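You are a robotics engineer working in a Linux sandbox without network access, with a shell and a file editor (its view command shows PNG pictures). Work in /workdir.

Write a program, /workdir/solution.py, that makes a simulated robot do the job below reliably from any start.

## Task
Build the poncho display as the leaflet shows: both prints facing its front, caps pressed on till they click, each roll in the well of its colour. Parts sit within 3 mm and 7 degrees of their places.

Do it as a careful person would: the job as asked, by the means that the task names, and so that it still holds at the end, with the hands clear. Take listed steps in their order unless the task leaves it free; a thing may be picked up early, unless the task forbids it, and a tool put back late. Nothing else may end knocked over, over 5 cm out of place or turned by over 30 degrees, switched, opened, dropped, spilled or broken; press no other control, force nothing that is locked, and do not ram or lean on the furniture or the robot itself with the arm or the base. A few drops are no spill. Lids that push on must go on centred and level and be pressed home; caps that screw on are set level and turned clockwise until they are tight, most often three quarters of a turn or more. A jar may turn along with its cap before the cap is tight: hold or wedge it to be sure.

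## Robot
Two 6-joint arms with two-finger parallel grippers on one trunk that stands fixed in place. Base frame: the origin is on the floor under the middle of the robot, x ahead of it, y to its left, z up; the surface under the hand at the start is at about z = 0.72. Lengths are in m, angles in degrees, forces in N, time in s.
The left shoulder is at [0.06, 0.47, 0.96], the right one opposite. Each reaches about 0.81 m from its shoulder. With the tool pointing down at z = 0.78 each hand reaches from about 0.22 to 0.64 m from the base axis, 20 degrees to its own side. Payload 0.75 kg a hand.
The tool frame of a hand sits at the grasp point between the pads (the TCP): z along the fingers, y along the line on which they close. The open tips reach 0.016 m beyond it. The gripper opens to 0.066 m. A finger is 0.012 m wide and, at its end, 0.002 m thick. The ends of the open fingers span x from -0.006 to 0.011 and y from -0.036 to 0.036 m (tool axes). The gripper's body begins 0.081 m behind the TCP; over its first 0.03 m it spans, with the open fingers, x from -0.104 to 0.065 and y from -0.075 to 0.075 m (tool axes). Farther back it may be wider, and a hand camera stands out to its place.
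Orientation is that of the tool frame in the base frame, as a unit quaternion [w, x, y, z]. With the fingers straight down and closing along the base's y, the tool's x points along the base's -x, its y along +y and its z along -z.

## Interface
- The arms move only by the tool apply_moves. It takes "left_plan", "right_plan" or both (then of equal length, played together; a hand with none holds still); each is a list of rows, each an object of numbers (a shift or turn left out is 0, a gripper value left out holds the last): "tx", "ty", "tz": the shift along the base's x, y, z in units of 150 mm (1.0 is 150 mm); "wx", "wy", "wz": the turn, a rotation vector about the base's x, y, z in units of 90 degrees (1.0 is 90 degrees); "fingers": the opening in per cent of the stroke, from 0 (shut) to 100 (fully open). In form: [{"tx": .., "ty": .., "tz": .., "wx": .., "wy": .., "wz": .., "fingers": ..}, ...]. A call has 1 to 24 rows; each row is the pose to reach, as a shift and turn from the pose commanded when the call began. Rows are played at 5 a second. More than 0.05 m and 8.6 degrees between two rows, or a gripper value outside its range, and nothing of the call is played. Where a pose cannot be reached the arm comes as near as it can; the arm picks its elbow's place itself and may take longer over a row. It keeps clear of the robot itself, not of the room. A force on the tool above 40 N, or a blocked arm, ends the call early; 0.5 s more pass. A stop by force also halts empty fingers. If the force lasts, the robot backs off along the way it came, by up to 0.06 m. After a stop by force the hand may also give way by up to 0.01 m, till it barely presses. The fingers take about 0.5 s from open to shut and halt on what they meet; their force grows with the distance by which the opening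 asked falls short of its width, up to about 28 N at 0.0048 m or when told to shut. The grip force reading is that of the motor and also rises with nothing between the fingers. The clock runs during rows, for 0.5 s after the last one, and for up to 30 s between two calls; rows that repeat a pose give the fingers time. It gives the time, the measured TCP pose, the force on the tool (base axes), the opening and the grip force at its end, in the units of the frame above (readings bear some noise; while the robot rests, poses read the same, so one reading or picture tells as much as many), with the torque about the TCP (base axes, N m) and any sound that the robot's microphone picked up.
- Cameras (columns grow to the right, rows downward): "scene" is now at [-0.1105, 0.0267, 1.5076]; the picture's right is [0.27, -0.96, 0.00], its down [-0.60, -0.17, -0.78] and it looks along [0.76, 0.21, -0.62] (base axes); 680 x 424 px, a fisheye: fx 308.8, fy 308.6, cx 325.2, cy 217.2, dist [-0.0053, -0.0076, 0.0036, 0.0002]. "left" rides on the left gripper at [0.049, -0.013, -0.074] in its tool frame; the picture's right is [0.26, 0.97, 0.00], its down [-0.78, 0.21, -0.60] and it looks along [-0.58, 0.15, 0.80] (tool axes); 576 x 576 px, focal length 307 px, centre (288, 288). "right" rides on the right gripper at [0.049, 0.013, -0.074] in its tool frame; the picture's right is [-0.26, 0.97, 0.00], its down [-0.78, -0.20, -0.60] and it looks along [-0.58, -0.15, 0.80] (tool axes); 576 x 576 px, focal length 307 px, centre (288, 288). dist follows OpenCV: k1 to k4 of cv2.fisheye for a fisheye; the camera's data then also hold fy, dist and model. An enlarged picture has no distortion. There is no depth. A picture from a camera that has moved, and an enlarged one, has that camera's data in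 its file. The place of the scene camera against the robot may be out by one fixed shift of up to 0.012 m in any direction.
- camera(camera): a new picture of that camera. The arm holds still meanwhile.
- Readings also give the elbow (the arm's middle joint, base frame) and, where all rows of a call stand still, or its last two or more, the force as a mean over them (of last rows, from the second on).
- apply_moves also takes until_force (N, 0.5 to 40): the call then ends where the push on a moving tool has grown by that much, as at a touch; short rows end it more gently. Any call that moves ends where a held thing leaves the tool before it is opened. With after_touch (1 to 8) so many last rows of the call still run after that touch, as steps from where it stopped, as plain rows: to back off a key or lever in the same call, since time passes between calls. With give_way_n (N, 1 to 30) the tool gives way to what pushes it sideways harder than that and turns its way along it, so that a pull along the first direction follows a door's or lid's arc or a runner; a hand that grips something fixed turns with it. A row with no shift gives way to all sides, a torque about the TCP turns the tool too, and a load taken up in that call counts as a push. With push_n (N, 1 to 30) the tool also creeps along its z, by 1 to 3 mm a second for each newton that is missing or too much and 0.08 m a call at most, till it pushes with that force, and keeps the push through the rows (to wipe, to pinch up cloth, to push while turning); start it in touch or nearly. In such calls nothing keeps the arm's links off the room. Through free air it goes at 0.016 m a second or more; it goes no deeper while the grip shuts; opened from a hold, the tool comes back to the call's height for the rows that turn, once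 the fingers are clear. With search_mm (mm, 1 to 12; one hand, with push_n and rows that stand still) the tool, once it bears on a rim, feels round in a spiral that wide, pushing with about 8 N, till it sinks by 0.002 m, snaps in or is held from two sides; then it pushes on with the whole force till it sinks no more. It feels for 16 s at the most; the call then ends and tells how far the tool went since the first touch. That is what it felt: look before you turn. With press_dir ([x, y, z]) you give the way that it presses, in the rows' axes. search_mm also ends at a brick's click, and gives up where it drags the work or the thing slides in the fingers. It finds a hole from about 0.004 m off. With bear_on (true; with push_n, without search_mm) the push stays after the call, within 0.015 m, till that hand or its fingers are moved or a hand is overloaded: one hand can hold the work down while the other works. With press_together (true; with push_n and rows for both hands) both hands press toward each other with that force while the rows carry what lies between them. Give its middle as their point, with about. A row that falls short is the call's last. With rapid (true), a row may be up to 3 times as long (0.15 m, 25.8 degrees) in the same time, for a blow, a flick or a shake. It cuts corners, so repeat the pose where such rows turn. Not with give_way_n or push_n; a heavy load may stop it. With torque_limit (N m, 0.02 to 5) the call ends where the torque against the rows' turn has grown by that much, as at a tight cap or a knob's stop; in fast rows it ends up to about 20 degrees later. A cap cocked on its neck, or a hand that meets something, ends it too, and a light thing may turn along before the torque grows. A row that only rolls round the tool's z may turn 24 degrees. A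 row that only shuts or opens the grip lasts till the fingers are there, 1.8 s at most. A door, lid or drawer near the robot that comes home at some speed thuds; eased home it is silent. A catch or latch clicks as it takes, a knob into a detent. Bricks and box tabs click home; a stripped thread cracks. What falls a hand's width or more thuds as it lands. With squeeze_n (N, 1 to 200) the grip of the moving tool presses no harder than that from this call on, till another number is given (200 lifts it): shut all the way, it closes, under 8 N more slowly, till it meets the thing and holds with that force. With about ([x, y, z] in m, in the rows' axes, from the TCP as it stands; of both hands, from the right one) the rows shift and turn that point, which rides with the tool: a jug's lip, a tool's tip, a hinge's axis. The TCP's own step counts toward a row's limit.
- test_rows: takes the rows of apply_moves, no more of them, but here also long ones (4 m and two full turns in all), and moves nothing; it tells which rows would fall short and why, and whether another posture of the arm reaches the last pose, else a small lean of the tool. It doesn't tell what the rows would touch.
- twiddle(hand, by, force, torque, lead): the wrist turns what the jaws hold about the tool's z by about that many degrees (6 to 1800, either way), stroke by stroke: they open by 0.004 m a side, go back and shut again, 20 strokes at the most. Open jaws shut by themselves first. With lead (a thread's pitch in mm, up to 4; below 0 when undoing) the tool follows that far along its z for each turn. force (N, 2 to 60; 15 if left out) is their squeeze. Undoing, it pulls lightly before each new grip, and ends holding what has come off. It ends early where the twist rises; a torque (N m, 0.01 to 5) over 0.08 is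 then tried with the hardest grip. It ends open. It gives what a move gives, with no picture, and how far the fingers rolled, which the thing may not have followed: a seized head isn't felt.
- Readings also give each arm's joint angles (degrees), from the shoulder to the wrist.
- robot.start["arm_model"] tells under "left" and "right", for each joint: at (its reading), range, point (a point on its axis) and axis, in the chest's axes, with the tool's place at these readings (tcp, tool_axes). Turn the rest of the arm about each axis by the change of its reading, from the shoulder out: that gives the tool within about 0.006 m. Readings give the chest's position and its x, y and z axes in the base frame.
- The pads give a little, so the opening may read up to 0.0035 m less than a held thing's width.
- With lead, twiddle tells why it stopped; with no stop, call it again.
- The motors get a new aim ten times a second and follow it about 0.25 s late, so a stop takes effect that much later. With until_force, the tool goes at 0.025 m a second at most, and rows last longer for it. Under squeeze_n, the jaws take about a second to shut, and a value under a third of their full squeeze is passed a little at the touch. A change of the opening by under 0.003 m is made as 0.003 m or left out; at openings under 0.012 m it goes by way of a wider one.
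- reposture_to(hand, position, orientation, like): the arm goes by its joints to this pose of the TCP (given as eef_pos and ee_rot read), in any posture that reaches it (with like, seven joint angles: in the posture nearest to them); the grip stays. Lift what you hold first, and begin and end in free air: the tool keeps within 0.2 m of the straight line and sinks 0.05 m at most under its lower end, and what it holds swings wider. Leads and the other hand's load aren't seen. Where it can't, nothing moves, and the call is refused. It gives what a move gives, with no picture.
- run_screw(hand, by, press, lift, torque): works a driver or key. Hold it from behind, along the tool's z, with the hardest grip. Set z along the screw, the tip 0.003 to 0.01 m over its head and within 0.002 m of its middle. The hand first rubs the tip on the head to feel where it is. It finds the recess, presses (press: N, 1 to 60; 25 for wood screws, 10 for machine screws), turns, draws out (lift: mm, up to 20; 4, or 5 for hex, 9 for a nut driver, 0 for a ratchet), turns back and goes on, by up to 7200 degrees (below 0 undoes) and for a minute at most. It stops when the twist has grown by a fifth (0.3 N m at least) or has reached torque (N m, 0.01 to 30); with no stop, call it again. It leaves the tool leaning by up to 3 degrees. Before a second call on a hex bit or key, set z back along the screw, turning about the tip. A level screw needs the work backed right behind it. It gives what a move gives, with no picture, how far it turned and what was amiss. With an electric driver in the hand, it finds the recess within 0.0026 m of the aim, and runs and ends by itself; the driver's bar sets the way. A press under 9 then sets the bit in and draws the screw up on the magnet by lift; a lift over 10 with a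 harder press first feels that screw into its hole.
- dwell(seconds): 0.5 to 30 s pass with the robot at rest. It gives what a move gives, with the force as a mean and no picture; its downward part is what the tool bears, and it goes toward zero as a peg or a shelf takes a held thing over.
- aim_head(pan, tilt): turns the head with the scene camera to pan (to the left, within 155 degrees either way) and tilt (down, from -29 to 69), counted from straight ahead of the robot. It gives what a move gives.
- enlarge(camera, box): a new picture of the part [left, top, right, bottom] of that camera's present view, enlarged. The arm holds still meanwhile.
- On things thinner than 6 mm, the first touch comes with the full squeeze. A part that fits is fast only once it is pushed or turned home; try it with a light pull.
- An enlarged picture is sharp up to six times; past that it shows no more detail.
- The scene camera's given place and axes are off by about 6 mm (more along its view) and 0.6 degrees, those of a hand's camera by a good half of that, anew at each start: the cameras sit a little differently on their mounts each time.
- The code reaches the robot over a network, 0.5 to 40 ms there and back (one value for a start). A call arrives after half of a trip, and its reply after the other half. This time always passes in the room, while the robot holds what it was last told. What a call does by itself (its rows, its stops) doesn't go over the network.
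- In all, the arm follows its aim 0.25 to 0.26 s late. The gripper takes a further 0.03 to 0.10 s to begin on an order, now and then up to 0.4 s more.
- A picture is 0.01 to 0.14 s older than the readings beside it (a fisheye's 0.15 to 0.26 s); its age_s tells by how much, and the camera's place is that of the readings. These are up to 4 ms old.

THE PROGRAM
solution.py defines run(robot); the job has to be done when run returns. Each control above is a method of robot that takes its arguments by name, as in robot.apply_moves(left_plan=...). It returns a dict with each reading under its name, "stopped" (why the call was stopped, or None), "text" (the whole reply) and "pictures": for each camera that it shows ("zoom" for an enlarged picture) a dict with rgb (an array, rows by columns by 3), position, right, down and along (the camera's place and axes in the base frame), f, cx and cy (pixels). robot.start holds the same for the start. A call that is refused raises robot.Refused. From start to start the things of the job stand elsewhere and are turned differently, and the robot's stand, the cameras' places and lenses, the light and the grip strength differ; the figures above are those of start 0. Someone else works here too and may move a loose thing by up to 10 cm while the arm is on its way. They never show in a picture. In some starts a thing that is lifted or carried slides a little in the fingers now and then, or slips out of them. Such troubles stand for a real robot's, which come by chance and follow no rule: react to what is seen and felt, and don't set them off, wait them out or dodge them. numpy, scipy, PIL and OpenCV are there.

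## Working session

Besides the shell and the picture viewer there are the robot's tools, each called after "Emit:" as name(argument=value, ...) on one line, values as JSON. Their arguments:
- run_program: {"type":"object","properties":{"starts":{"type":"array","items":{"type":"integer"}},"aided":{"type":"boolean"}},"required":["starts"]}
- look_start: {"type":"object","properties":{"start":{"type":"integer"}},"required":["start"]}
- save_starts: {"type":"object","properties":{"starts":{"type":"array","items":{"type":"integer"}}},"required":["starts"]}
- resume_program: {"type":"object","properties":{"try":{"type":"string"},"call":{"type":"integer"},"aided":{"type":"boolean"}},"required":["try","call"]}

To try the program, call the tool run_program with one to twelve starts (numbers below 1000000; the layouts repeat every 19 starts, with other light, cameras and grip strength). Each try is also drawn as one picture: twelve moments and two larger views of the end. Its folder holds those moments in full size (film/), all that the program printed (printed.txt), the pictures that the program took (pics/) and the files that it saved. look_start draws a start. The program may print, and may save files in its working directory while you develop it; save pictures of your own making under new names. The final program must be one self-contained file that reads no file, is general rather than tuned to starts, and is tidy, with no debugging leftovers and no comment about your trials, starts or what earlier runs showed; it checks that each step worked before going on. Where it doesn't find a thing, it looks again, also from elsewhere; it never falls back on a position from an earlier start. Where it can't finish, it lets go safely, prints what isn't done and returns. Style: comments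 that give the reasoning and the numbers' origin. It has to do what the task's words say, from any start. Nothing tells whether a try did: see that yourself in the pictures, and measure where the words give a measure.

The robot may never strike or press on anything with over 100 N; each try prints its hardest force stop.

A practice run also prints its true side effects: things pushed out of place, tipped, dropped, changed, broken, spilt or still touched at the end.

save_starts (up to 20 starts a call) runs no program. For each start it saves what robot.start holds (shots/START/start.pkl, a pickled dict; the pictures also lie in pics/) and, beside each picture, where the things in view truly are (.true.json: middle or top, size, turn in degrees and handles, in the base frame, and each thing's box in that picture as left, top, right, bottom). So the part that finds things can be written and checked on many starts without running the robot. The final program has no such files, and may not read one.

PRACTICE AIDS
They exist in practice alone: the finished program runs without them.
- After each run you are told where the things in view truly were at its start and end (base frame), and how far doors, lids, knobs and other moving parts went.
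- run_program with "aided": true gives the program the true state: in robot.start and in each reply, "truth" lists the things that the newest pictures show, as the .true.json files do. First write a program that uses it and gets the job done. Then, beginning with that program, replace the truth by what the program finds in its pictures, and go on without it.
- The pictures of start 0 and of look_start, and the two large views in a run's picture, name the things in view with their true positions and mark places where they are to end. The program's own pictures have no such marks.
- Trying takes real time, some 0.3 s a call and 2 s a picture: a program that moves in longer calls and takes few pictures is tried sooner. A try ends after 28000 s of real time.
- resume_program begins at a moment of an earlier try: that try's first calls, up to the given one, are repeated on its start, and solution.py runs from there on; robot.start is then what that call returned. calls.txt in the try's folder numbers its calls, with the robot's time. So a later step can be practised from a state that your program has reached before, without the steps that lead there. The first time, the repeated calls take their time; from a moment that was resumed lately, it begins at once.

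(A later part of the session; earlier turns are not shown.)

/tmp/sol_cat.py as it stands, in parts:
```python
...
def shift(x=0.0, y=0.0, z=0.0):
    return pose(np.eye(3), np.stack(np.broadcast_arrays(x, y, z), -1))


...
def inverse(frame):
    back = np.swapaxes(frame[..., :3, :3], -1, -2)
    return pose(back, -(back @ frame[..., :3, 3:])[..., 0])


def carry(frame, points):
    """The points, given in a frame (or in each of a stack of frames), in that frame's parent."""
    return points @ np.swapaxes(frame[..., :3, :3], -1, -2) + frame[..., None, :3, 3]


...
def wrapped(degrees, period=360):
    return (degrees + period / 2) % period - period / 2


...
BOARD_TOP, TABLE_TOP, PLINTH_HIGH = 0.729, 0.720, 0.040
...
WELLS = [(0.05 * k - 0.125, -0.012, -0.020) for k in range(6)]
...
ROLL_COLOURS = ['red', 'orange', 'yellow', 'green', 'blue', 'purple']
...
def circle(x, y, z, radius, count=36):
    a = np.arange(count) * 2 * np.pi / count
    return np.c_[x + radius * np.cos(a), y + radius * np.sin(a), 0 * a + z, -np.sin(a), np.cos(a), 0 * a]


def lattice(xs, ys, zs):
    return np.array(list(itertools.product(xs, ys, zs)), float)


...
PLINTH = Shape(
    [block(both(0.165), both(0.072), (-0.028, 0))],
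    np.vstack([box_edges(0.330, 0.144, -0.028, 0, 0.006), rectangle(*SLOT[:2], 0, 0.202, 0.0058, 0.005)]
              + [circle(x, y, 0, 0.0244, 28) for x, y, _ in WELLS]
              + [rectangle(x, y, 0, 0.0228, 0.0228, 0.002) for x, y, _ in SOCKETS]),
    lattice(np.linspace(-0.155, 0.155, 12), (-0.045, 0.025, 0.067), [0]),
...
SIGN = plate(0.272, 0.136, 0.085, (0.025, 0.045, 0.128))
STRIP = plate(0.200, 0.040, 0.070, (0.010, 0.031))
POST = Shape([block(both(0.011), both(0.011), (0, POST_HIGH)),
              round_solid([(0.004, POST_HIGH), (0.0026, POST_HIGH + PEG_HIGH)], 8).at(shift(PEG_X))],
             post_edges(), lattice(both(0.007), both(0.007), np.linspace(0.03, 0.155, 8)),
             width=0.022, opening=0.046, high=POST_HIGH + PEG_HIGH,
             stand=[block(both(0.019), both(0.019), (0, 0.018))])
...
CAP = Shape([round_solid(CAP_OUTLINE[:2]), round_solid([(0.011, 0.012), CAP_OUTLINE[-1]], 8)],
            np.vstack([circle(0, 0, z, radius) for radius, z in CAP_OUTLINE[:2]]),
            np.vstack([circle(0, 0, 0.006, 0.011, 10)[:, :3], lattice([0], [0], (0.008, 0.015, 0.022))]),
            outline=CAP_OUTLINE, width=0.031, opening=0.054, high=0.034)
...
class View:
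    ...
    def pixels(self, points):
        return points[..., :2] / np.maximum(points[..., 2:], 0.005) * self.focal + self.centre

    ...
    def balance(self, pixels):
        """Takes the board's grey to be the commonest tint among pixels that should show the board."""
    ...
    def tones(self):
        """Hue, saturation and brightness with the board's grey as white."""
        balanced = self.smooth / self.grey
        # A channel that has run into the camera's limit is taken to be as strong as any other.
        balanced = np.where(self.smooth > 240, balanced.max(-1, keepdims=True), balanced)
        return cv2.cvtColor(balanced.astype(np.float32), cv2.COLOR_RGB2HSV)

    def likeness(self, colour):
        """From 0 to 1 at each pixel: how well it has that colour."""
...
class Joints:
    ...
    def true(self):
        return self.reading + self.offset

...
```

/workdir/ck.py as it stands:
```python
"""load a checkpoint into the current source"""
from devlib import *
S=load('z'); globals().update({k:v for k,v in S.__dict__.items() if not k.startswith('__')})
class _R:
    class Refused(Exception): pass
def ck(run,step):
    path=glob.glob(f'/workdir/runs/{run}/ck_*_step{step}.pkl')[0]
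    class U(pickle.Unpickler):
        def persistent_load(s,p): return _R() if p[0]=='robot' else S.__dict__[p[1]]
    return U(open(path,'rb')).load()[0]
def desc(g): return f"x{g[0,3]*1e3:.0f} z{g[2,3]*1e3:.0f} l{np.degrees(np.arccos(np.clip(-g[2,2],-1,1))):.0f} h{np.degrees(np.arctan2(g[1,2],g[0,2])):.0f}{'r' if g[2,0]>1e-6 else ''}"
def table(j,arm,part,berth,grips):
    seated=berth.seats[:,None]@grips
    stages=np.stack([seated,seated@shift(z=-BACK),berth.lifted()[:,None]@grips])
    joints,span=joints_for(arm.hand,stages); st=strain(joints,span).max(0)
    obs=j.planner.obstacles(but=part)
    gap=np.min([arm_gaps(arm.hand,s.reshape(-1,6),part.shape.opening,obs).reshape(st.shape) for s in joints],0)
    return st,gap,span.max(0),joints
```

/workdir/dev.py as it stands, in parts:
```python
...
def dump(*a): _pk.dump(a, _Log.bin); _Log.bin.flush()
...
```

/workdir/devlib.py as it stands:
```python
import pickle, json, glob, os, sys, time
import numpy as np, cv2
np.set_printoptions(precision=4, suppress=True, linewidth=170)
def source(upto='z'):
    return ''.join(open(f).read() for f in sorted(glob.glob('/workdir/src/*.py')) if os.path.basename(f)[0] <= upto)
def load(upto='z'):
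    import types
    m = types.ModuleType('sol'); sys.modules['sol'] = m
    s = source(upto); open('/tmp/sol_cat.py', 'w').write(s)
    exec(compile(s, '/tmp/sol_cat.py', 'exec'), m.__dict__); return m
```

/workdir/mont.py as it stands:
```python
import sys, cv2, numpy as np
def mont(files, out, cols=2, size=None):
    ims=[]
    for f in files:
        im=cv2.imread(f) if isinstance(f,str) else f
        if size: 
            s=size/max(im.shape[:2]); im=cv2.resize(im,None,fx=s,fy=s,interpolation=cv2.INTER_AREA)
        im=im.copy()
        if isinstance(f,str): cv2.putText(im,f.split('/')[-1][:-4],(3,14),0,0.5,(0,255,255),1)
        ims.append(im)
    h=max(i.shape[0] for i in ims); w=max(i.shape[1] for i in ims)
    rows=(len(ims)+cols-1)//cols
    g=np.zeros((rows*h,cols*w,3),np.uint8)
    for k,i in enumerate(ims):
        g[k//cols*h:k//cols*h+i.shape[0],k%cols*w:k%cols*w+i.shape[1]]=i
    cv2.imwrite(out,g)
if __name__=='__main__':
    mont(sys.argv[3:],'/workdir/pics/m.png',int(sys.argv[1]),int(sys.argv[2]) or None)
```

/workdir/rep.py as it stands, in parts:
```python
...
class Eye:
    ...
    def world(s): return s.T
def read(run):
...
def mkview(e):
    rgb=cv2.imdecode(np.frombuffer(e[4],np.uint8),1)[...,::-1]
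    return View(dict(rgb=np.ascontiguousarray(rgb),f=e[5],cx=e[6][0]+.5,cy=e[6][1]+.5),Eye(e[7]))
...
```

View /workdir/pics/m.png

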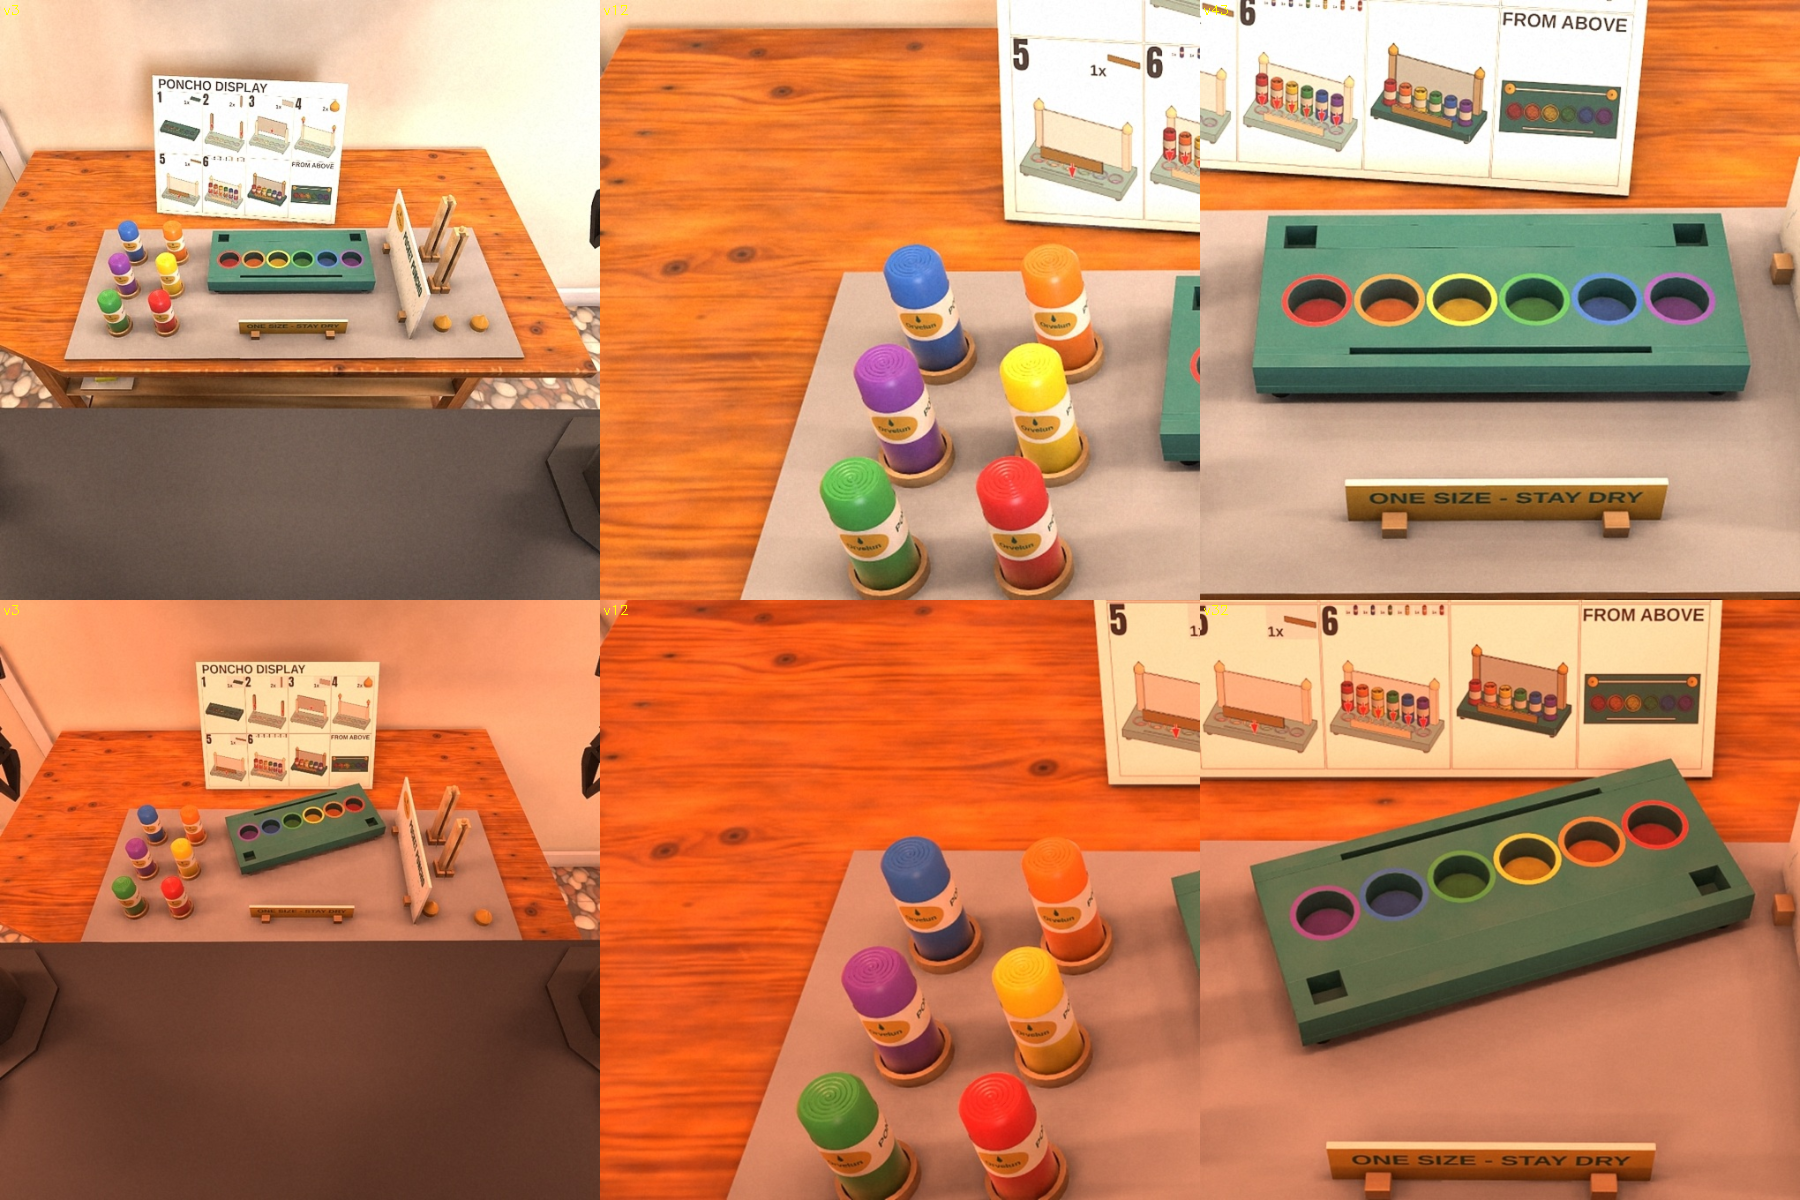

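```bash
cd /workdir; cat > col3.py <<'E'
from rep import *
from ck import ck
import rep
np.set_printoptions(precision=2)
def load_run(r):
    V,F,M=read(r); out={}
    # plinth + rolls as fitted (best fits in scene views of the survey)
    b=max([f for f in F if f[2]=='board' and f[1]<6],key=lambda f:f[7]); board=V[b[1]][7]@b[6]
    wide=mkview(V[3]); L=lattice(np.linspace(-0.38, 0.38, 77), np.linspace(-0.14, 0.14, 29), [0])
    wide.balance(wide.pixels(carry(inverse(wide.eye.world())@board,L)))
    return V,F,wide,board
if __name__=='__main__':
  import re
  for d in sorted(glob.glob('runs/01[58]_start*')):
    r=d[5:]; V,F,wide,board=load_run(r)
    t=json.load(open(f'shots/{int(r[9:])%19}/pics/000_scene.true.json'))['things']
    tb=[x for x in t if 'board' in x['name']][0]; off=board[:3,3]-np.r_[tb['centre'][:2],BOARD_TOP]
    s=f'{r[9:]} grey {wide.grey.round().astype(int)}'
    hsv=cv2.cvtColor((wide.smooth/wide.grey).astype(np.float32),cv2.COLOR_RGB2HSV)
    for c in ('red','orange','yellow'):
        x=[x for x in t if c in x['name']][0]; P=np.r_[x['centre'][:2],BOARD_TOP]+off
        px=wide.pixels(carry(inverse(wide.eye.world())@shift(*P),np.vstack([circle(0,0,z,.01,12)[:,:3] for z in (.08,.09)])))
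        h=wide.read(hsv,px); h[:,0]=wrapped(h[:,0]); s+=f' | {c[:3]} rgb {np.median(wide.read(wide.smooth,px),0).round().astype(int)} h {np.percentile(h[:,0],[10,50,90]).round().astype(int)}'
    print(s)
E
python3 col3.py
```

```text
38 grey [117 104  90] | red rgb [202  52  49] h [-5 -2 55] | ora rgb [247 132  46] h [25 29 30] | yel rgb [239 198  36] h [51 55 57]
40 grey [104 103  97] | red rgb [165  49  46] h [-1  1 40] | ora rgb [199 102  31] h [24 25 27] | yel rgb [195 163  36] h [48 49 50]
41 grey [71 63 55] | red rgb [149  33  29] h [-72   1  53] | ora rgb [161  74  22] h [25 26 27] | yel rgb [159 120  18] h [49 50 52]
42 grey [139 134 124] | red rgb [191  54  48] h [-2 -1  3] | ora rgb [232 125  46] h [25 26 27] | yel rgb [230 196  42] h [50 52 53]
44 grey [145 127 109] | red rgb [202  52  44] h [-1  1 84] | ora rgb [240 114  27] h [27 28 29] | yel rgb [238 183  27] h [50 51 53]
45 grey [142 128 113] | red rgb [199  52  44] h [-55   1  35] | ora rgb [242 122  36] h [26 27 28] | yel rgb [242 194  34] h [51 52 53]
46 grey [110 107 100] | red rgb [160  45  43] h [-25   1   7] | ora rgb [196 103  31] h [25 26 27] | yel rgb [195 162  34] h [46 50 51]
49 grey [107  96  86] | red rgb [172  49  42] h [-6  0 11] | ora rgb [213 104  38] h [25 26 27] | yel rgb [206 161  38] h [48 50 53]
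50 grey [108 106 101] | red rgb [158  40  37] h [-13   1   2] | ora rgb [202 103  31] h [25 26 26] | yel rgb [196 163  29] h [49 50 51]
52 grey [119 108  95] | red rgb [172  42  35] h [-2  1  3] | ora rgb [205  99  26] h [25 26 27] | yel rgb [208 161  23] h [49 50 51]Traceback (most recent call last):
  File "/workdir/col3.py", line 15, in <module>
    r=d[5:]; V,F,wide,board=load_run(r)
                            ~~~~~~~~^^^
  File "/workdir/col3.py", line 8, in load_run
    b=max([f for f in F if f[2]=='board' and f[1]<6],key=lambda f:f[7]); board=V[b[1]][7]@b[6]
ValueError: max() iterable argument is empty
```

```bash
cd /workdir; sed -i "s/runs\/01\[58\]_start\*/runs\/018_start*/" col3.py; python3 col3.py
```

```text
55 grey [200 123  91] | red rgb [252  50  33] h [-1  2  4] | ora rgb [254 113  26] h [34 38 40] | yel rgb [254 179  25] h [64 69 74]
57 grey [113 103  94] | red rgb [223  53  44] h [-1  1  2] | ora rgb [245 135  53] h [27 27 30] | yel rgb [244 211  76] h [52 55 68]
59 grey [127 114  95] | red rgb [224  59  48] h [-37  -1   7] | ora rgb [250 136  48] h [28 28 31] | yel rgb [250 209  45] h [52 55 66]
60 grey [175 155 131] | red rgb [249  66  56] h [-6 -1  2] | ora rgb [253 155  69] h [30 31 32] | yel rgb [253 235  76] h [58 64 69]
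61 grey [210 175 151] | red rgb [249  79  61] h [-2  3 38] | ora rgb [253 164  61] h [33 40 42] | yel rgb [252 247  72] h [53 73 75]
63 grey [149 135 127] | red rgb [250  75  66] h [-2  1  6] | ora rgb [249 155  69] h [31 32 35] | yel rgb [251 246 100] h [65 68 71]
64 grey [147 138 126] | red rgb [203  60  54] h [ 0  2 65] | ora rgb [221 136  66] h [28 29 31] | yel rgb [221 204  80] h [54 58 61]
65 grey [163 154 150] | red rgb [195  88  83] h [ 1  2 34] | ora rgb [239 139  53] h [28 29 30] | yel rgb [224 206  92] h [35 55 59]
68 grey [146 133 120] | red rgb [206  57  48] h [-3  1 64] | ora rgb [249 127  39] h [26 27 28] | yel rgb [245 199  38] h [51 52 53]
71 grey [125 111  98] | red rgb [218  69  70] h [-14  -4  -1] | ora rgb [240 151  83] h [28 29 34] | yel rgb [242 219  85] h [56 63 70]
74 grey [112 102  94] | red rgb [168  44  43] h [-33  -1  90] | ora rgb [208 100  33] h [25 26 27] | yel rgb [198 154  34] h [50 51 52]
75 grey [136 122 112] | red rgb [236  83  64] h [-1  3 42] | ora rgb [237 126  46] h [26 27 28] | yel rgb [248 207  72] h [39 54 60]
```

```bash
cd /workdir; cat > col4.py <<'E'
from col3 import *
D=[]
for d in sorted(glob.glob('runs/01[58]_start*')):
    r=d[5:]
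    try: V,F,wide,board=load_run(r)
    except Exception: continue
    t=json.load(open(f'shots/{int(r[9:])%19}/pics/000_scene.true.json'))['things']
    tb=[x for x in t if 'board' in x['name']][0]; off=board[:3,3]-np.r_[tb['centre'][:2],BOARD_TOP]; e={'r':r,'grey':wide.grey}
    for c in ROLL_COLOURS:
        x=[x for x in t if c in x['name'] and 'roll' in x['name']][0]; P=np.r_[x['centre'][:2],BOARD_TOP]+off
        px=wide.pixels(carry(inverse(wide.eye.world())@shift(*P),np.vstack([circle(0,0,z,.008,12)[:,:3] for z in (.082,.087,.092)])))
        e[c]=wide.read(wide.smooth,px)
    f=max([f for f in F if f[2]=='plinth' and f[1]<8],key=lambda f:f[7]); v=mkview(V[f[1]])
    e['rings']=[v.read(v.smooth,v.pixels(carry(f[6],circle(x,y,0,.0224)[:,:3]))) for x,y,_ in WELLS]
    D.append(e)
pickle.dump(D,open('/tmp/cols.pkl','wb'))
E
python3 col4.py; cat > col5.py <<'E'
import pickle,numpy as np,cv2
np.set_printoptions(precision=0,suppress=True,linewidth=200)
D=pickle.load(open('/tmp/cols.pkl','rb'))
def ex(v,knee,cap): return np.where(v>knee,knee+(255-knee)*np.arctanh(np.clip((v-knee)/(255-knee),0,cap)),v)
def hue(px,g,*a): return (np.median((cv2.cvtColor((ex(px,*a)/ex(g,*a))[None].astype(np.float32),cv2.COLOR_RGB2HSV)[0,:,0]+60)%360))-60
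for a in ((254.9,.01),(215,.97),(200,.97),(185,.97),(170,.97),(150,.97),(185,.99)):
    print(a)
    for c in ('orange','yellow'): print('  ',c,np.array([hue(e[c],e['grey'],*a) for e in D]))
a=(185,.97)
for k in range(6): print('ring',k,np.array([hue(e['rings'][k],e['grey'],*a) for e in D]))
for c in ('red','green','blue','purple'): print('  ',c,np.array([hue(e[c],e['grey'],*a) for e in D]))
E
python3 col5.py
```

```text
(254.9, 0.01)
   orange [27. 25. 26. 26. 27. 27. 26. 26. 26. 26. 28. 39. 27. 28. 31. 41. 32. 29. 29. 27. 29. 26. 27.]
   yellow [54. 49. 50. 52. 51. 52. 50. 50. 49. 50. 59. 70. 54. 54. 66. 73. 68. 58. 56. 52. 63. 50. 54.]
(215, 0.97)
   orange [26. 25. 26. 26. 27. 26. 26. 26. 26. 26. 23. 33. 26. 26. 26. 34. 29. 29. 29. 25. 28. 26. 27.]
   yellow [52. 49. 50. 51. 50. 50. 50. 50. 49. 50. 50. 60. 52. 51. 56. 70. 65. 58. 50. 50. 60. 50. 48.]
(200, 0.97)
   orange [24. 25. 26. 26. 26. 25. 26. 26. 26. 26. 21. 30. 25. 25. 23. 31. 26. 29. 28. 24. 27. 26. 26.]
   yellow [51. 49. 50. 50. 49. 48. 50. 50. 49. 50. 45. 55. 50. 48. 53. 69. 64. 58. 48. 47. 58. 50. 44.]
(185, 0.97)
   orange [23. 25. 26. 25. 25. 24. 26. 25. 26. 26. 20. 28. 24. 23. 21. 29. 24. 28. 28. 22. 26. 26. 25.]
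   yellow [49. 49. 50. 49. 47. 46. 50. 50. 49. 50. 42. 52. 47. 46. 50. 69. 63. 57. 48. 45. 55. 50. 41.]
(170, 0.97)
   orange [22. 25. 26. 24. 23. 23. 26. 25. 25. 26. 18. 26. 22. 22. 20. 27. 22. 28. 27. 21. 24. 26. 24.]
   yellow [47. 49. 50. 48. 45. 44. 50. 50. 49. 49. 40. 49. 45. 43. 49. 70. 62. 57. 47. 43. 54. 50. 39.]
(150, 0.97)
   orange [20. 25. 26. 23. 22. 21. 26. 25. 25. 25. 17. 25. 20. 20. 18. 25. 20. 26. 25. 19. 22. 25. 22.]
   yellow [45. 48. 50. 46. 43. 42. 49. 48. 48. 48. 39. 47. 43. 41. 48. 72. 61. 55. 46. 41. 51. 49. 36.]
(185, 0.99)
   orange [23. 25. 26. 25. 25. 24. 26. 25. 26. 26. 19. 27. 24. 23. 21. 29. 24. 28. 28. 22. 26. 26. 25.]
   yellow [49. 49. 50. 49. 47. 46. 50. 50. 49. 50. 42. 50. 47. 46. 49. 66. 61. 57. 48. 45. 55. 50. 41.]
ring 0 [-1.  1.  1.  1.  1.  1. -0. -0.  1.  1.  1.  2.  1.  0.  0.  1.  1.  2.  1.  0. -1.  0.  1.]
ring 1 [26. 25. 26. 26. 26. 25. 26. 26. 25. 26. 26. 35. 26. 25. 26. 35. 25. 28. 26. 25. 26. 27. 27.]
ring 2 [54. 51. 54. 52. 50. 50. 53. 53. 51. 52. 58. 63. 52. 52. 52. 79. 50. 57. 56. 49. 55. 55. 53.]
ring 3 [137. 130. 133. 131. 131. 133. 133. 134. 132. 132. 131. 131. 130. 134. 133. 131. 132. 130. 129. 132. 137. 133. 131.]
ring 4 [218. 217. 217. 217. 218. 217. 218. 217. 217. 217. 216. 218. 217. 218. 218. 218. 217. 216. 216. 217. 218. 218. 217.]
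ring 5 [261. 268. 265. 267. 268. 265. 264. 264. 266. 265. 268. 267. 270. 265. 266. 266. 270. 266. 269. 267. 260. 265. 266.]
   red [-2.  1.  1. -1.  1.  0.  0.  0.  1.  1.  1.  2.  1.  0. -0.  1.  1.  1.  2.  1. -4. -0.  3.]
   green [135. 126. 125. 128. 125. 127. 126. 128. 127. 125. 125. 121. 123. 128. 130. 125. 125. 124. 121. 126. 139. 129. 122.]
   blue [220. 220. 221. 220. 220. 220. 219. 221. 219. 220. 219. 220. 217. 220. 220. 219. 219. 218.  29. 219. 220. 220. 220.]
   purple [264. 274. 272. 272. 273. 271. 273. 269. 272. 272. 273. 274. 278. 269. 271. 273. 276. 274. 276. 272. 260. 269. 275.]
```

```bash
cd /workdir; grep -n "STEP\|FIND strip" runs/018_start71/dev.txt | cut -c1-90 | sed -n 1,16p
```

```text
1:[  0     0s] STEP 1 survey []
48:[ 18     4s] FIND strip not found 2.6s cpu
89:[ 26     4s] FIND strip not found 2.8s cpu
91:[ 26     4s] STEP 2 read_wells []
101:[ 30     4s] STEP 3 calibrate ['left']
123:[ 44    48s] STEP 4 calibrate ['right']
147:[ 62    80s] STEP 5 place_plinth []
300:[132   161s] STEP 6 fit_post [1]
422:[175   238s] STEP 7 fit_post [0]
495:[201   287s] STEP 8 fit_sign []
587:[239   348s] STEP 9 fit_cap [1]
682:[294   432s] STEP 10 fit_cap [0]
748:[330   483s] STEP 11 fit_strip []
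1051:[458   695s] STEP 12 place_plinth []
1128:[521   768s] STEP 13 fit_roll [1]
1213:[564   850s] STEP 14 fit_roll [0]
```

```bash
cd /workdir; sed -n 40,48p runs/018_start71/dev.txt | cut -c1-130; sed -n 91,100p runs/018_start71/dev.txt | cut -c1-130; grep -n "strip" runs/018_start71/dev.txt | grep "FIND\|LOSE\|LEG.*left\|LEG.*right" | awk -F: '$1>700' | cut -c1-150
```

```text
[ 15     4s]    fit v11 s purple roll n=138 share=0.81 d=[ 0.   0.  -0.2 -0.2 -0.   0. ] 0.0s
[ 15     4s] FIND purple roll at [0.498, 0.379, 0.729] yaw 0 tilt 0 0.4s cpu
[ 16     4s]    fit v12 s strip n=215 share=0.97 d=[ 0.1 -0.3 -0.5 -0.6 -0.  -0.2] 0.2s
[ 16     4s]    fit v12 s strip n=215 share=0.95 d=[-5.9 -0.3 -0.5 -0.6 -0.1 -0.2] 0.2s
[ 17     4s]    fit v13 s strip n=215 share=0.97 d=[-0.8 -0.9 -0.4 -0.6 -0.1 -0.2] 0.2s
[ 17     4s]    fit v13 s strip n=215 share=0.96 d=[-6.9 -0.9 -0.4 -0.6 -0.1 -0.2] 0.2s
[ 18     4s]    fit v14 s strip n=213 share=0.71 d=[ 0.6 -0.9 -0.4 -0.7 -0.  -0.2] 0.2s
[ 18     4s]    fit v14 s strip n=213 share=0.72 d=[ 6.8 -0.9 -0.4 -0.7 -0.  -0.3] 0.2s
[ 18     4s] FIND strip not found 2.6s cpu
[ 26     4s] STEP 2 read_wells []
[ 27     4s]    fit v23 s plinth n=586 share=0.69 d=[-0.   0.  -0.1 -0.  -0.   0. ] 0.0s
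[ 27     4s]    fit v23 s cap n=74 share=0.27 d=[ 0.1  0.2 -0.3  0.1 -0.   0. ] 0.0s
[ 28     4s]    fit v24 s cap n=74 share=0.84 d=[ 0.2 -0.1 -0.3  0.   0.  -0. ] 0.1s
[ 28     4s] CONFIRM cap 25 0.2s cpu
[ 28     4s]    fit v23 s cap n=89 share=0.48 d=[ 0.  -0.2 -0.1 -0.   0.  -0. ] 0.0s
[ 29     4s]    fit v25 s strip n=230 share=0.92 d=[-4.2 -0.3 -0.  -0.2  0.   0. ] 0.2s
[ 29     4s] CONFIRM strip 97 0.2s cpu
[ 30     4s] WELL_COLOURS ['red', 'orange', 'yellow', 'green', 'blue', 'purple'] 2.3s cpu
[ 30     4s] CHECKPOINT step2 cpu 26
750:[331   483s] LEG strip cost 13.9 left shift [x27 z33 lean22 head-180 rolled] -> [x80 z33 lean33 head180 rolled] 0.3s cpu
780:[351   515s] LEG strip cost 5.5 left home [x81 z34 lean34 head179 rolled] 0.0s cpu
884:[391   586s] LEG strip cost 5.6 left home [x81 z32 lean34 head180 rolled] 0.0s cpu
988:[430   650s] LEG strip cost 10.7 left shift [x82 z31 lean37 head180 rolled] -> [x80 z33 lean33 head180 rolled] 0.1s cpu
1005:[441   668s] LEG strip cost 4.6 left home [x80 z33 lean33 head180 rolled] 0.0s cpu
```

```bash
cd /workdir; python3 rep.py 018_start71 3 600 3n 12 14; python3 - <<'E'
from col3 import *
import glob
for d in sorted(glob.glob('runs/01[58]_start*')):
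    r=d[5:]
    try: V,F,wide,board=load_run(r)
    except Exception: continue
    s=r[9:]
    for name,shape,col in (('strip',STRIP,'ochre'),('cap',CAP,'ochre'),('post',POST,'wood'),('sign',SIGN,'cream'),('plinth',PLINTH,'teal')):
        f=max([f for f in F if f[2]==name and f[1]<22 and V[f[1]][2]=='scene'],key=lambda f:f[7]); v=mkview(V[f[1]]); v.grey=wide.grey
        px=v.pixels(carry(f[6],shape.coloured)); h=v.read(v.tones(),px); m=np.median(h,0)
        s+=f' | {name} {v.read(v.likeness(col),px).mean():.2f} {m[0]:3.0f} {m[1]:.2f} {m[2]:.2f}'
    print(s)
E
```

```text
38 | strip 1.00  41 0.75 0.97 | cap 1.00  38 0.72 1.27 | post 0.87  41 0.28 1.33 | sign 1.00 123 0.04 1.47 | plinth 1.00 177 0.46 0.92
40 | strip 1.00  39 0.76 0.89 | cap 1.00  38 0.71 1.28 | post 0.97  37 0.37 1.39 | sign 1.00  84 0.04 1.43 | plinth 1.00 171 0.45 0.95
41 | strip 0.95  41 0.80 1.18 | cap 1.00  40 0.75 1.59 | post 0.67  39 0.34 2.86 | sign 1.00 110 0.04 1.47 | plinth 1.00 173 0.47 1.24
42 | strip 1.00  41 0.72 0.87 | cap 1.00  39 0.70 1.21 | post 0.74  37 0.36 1.02 | sign 0.98 128 0.04 1.25 | plinth 1.00 172 0.45 0.91
44 | strip 1.00  39 0.75 0.77 | cap 1.00  40 0.72 1.18 | post 0.76  36 0.39 0.97 | sign 0.99 132 0.03 1.23 | plinth 1.00 171 0.45 0.87
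45 | strip 1.00  40 0.76 0.76 | cap 1.00  40 0.71 1.22 | post 0.78  39 0.33 1.21 | sign 0.99  98 0.03 1.28 | plinth 1.00 171 0.45 0.86
46 | strip 0.97  42 0.71 1.07 | cap 1.00  39 0.70 1.26 | post 0.76  40 0.32 1.28 | sign 1.00 117 0.03 1.34 | plinth 1.00 174 0.47 0.94
49 | strip 1.00  41 0.77 1.05 | cap 1.00  40 0.72 1.22 | post 0.93  42 0.33 1.48 | sign 1.00  82 0.03 1.45 | plinth 1.00 174 0.45 1.02
50 | strip 1.00  40 0.78 0.78 | cap 1.00  39 0.72 1.04 | post 0.86  38 0.39 1.25 | sign 0.99  92 0.04 1.28 | plinth 1.00 172 0.45 0.95
52 | strip 1.00  41 0.77 0.98 | cap 1.00  40 0.71 1.26 | post 0.80  38 0.36 1.33 | sign 0.89  76 0.04 1.22 | plinth 1.00 171 0.45 0.91
56 | strip 0.94  41 0.71 0.72 | cap 1.00  40 0.74 1.07 | post 0.88  41 0.26 1.04 | sign 0.69  93 0.04 1.10 | plinth 1.00 171 0.44 0.89
55 | strip 1.00  40 0.78 0.78 | cap 1.00  41 0.74 1.13 | post 0.77  41 0.33 1.03 | sign 0.99  60 0.03 1.28 | plinth 1.00 169 0.43 0.89
57 | strip 1.00  38 0.80 0.64 | cap 1.00  39 0.74 1.11 | post 0.78  37 0.38 1.21 | sign 1.00  86 0.04 1.42 | plinth 1.00 170 0.45 0.97
59 | strip 1.00  41 0.79 0.72 | cap 1.00  40 0.72 1.17 | post 0.92  41 0.31 1.37 | sign 1.00 137 0.02 1.37 | plinth 1.00 175 0.45 0.87
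60 | strip 1.00  40 0.73 0.83 | cap 1.00  39 0.68 1.02 | post 0.64  40 0.31 1.21 | sign 1.00 116 0.02 1.33 | plinth 1.00 172 0.43 0.81
61 | strip 0.99  41 0.71 0.68 | cap 1.00  40 0.70 1.13 | post 0.66  36 0.33 0.91 | sign 0.91  82 0.03 1.19 | plinth 1.00 172 0.44 0.90
63 | strip 1.00  38 0.75 0.67 | cap 1.00  41 0.73 1.16 | post 0.91  41 0.35 1.17 | sign 0.99 125 0.04 1.23 | plinth 1.00 171 0.45 0.80
64 | strip 1.00  38 0.76 0.59 | cap 1.00  41 0.72 1.15 | post 0.75  39 0.33 1.16 | sign 0.84  87 0.05 1.21 | plinth 1.00 169 0.44 0.81
65 | strip 1.00  39 0.73 0.90 | cap 1.00  40 0.70 1.21 | post 0.75  37 0.39 1.03 | sign 1.00  87 0.05 1.32 | plinth 1.00 169 0.44 0.90
68 | strip 1.00  40 0.74 0.78 | cap 1.00  40 0.71 1.21 | post 0.78  39 0.35 1.11 | sign 0.99 118 0.04 1.26 | plinth 1.00 171 0.44 0.88
71 | strip 0.37  46 0.70 1.37 | cap 1.00  41 0.69 1.20 | post 0.62  43 0.28 1.49 | sign 0.93 110 0.04 1.25 | plinth 1.00 177 0.47 0.81
74 | strip 1.00  40 0.79 0.63 | cap 1.00  38 0.74 1.14 | post 0.97  41 0.29 1.33 | sign 0.93  97 0.04 1.21 | plinth 1.00 174 0.46 0.97
75 | strip 0.50  44 0.67 1.41 | cap 1.00  41 0.72 1.17 | post 0.95  42 0.33 1.29 | sign 0.63  80 0.05 1.10 | plinth 1.00 171 0.45 0.93
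```

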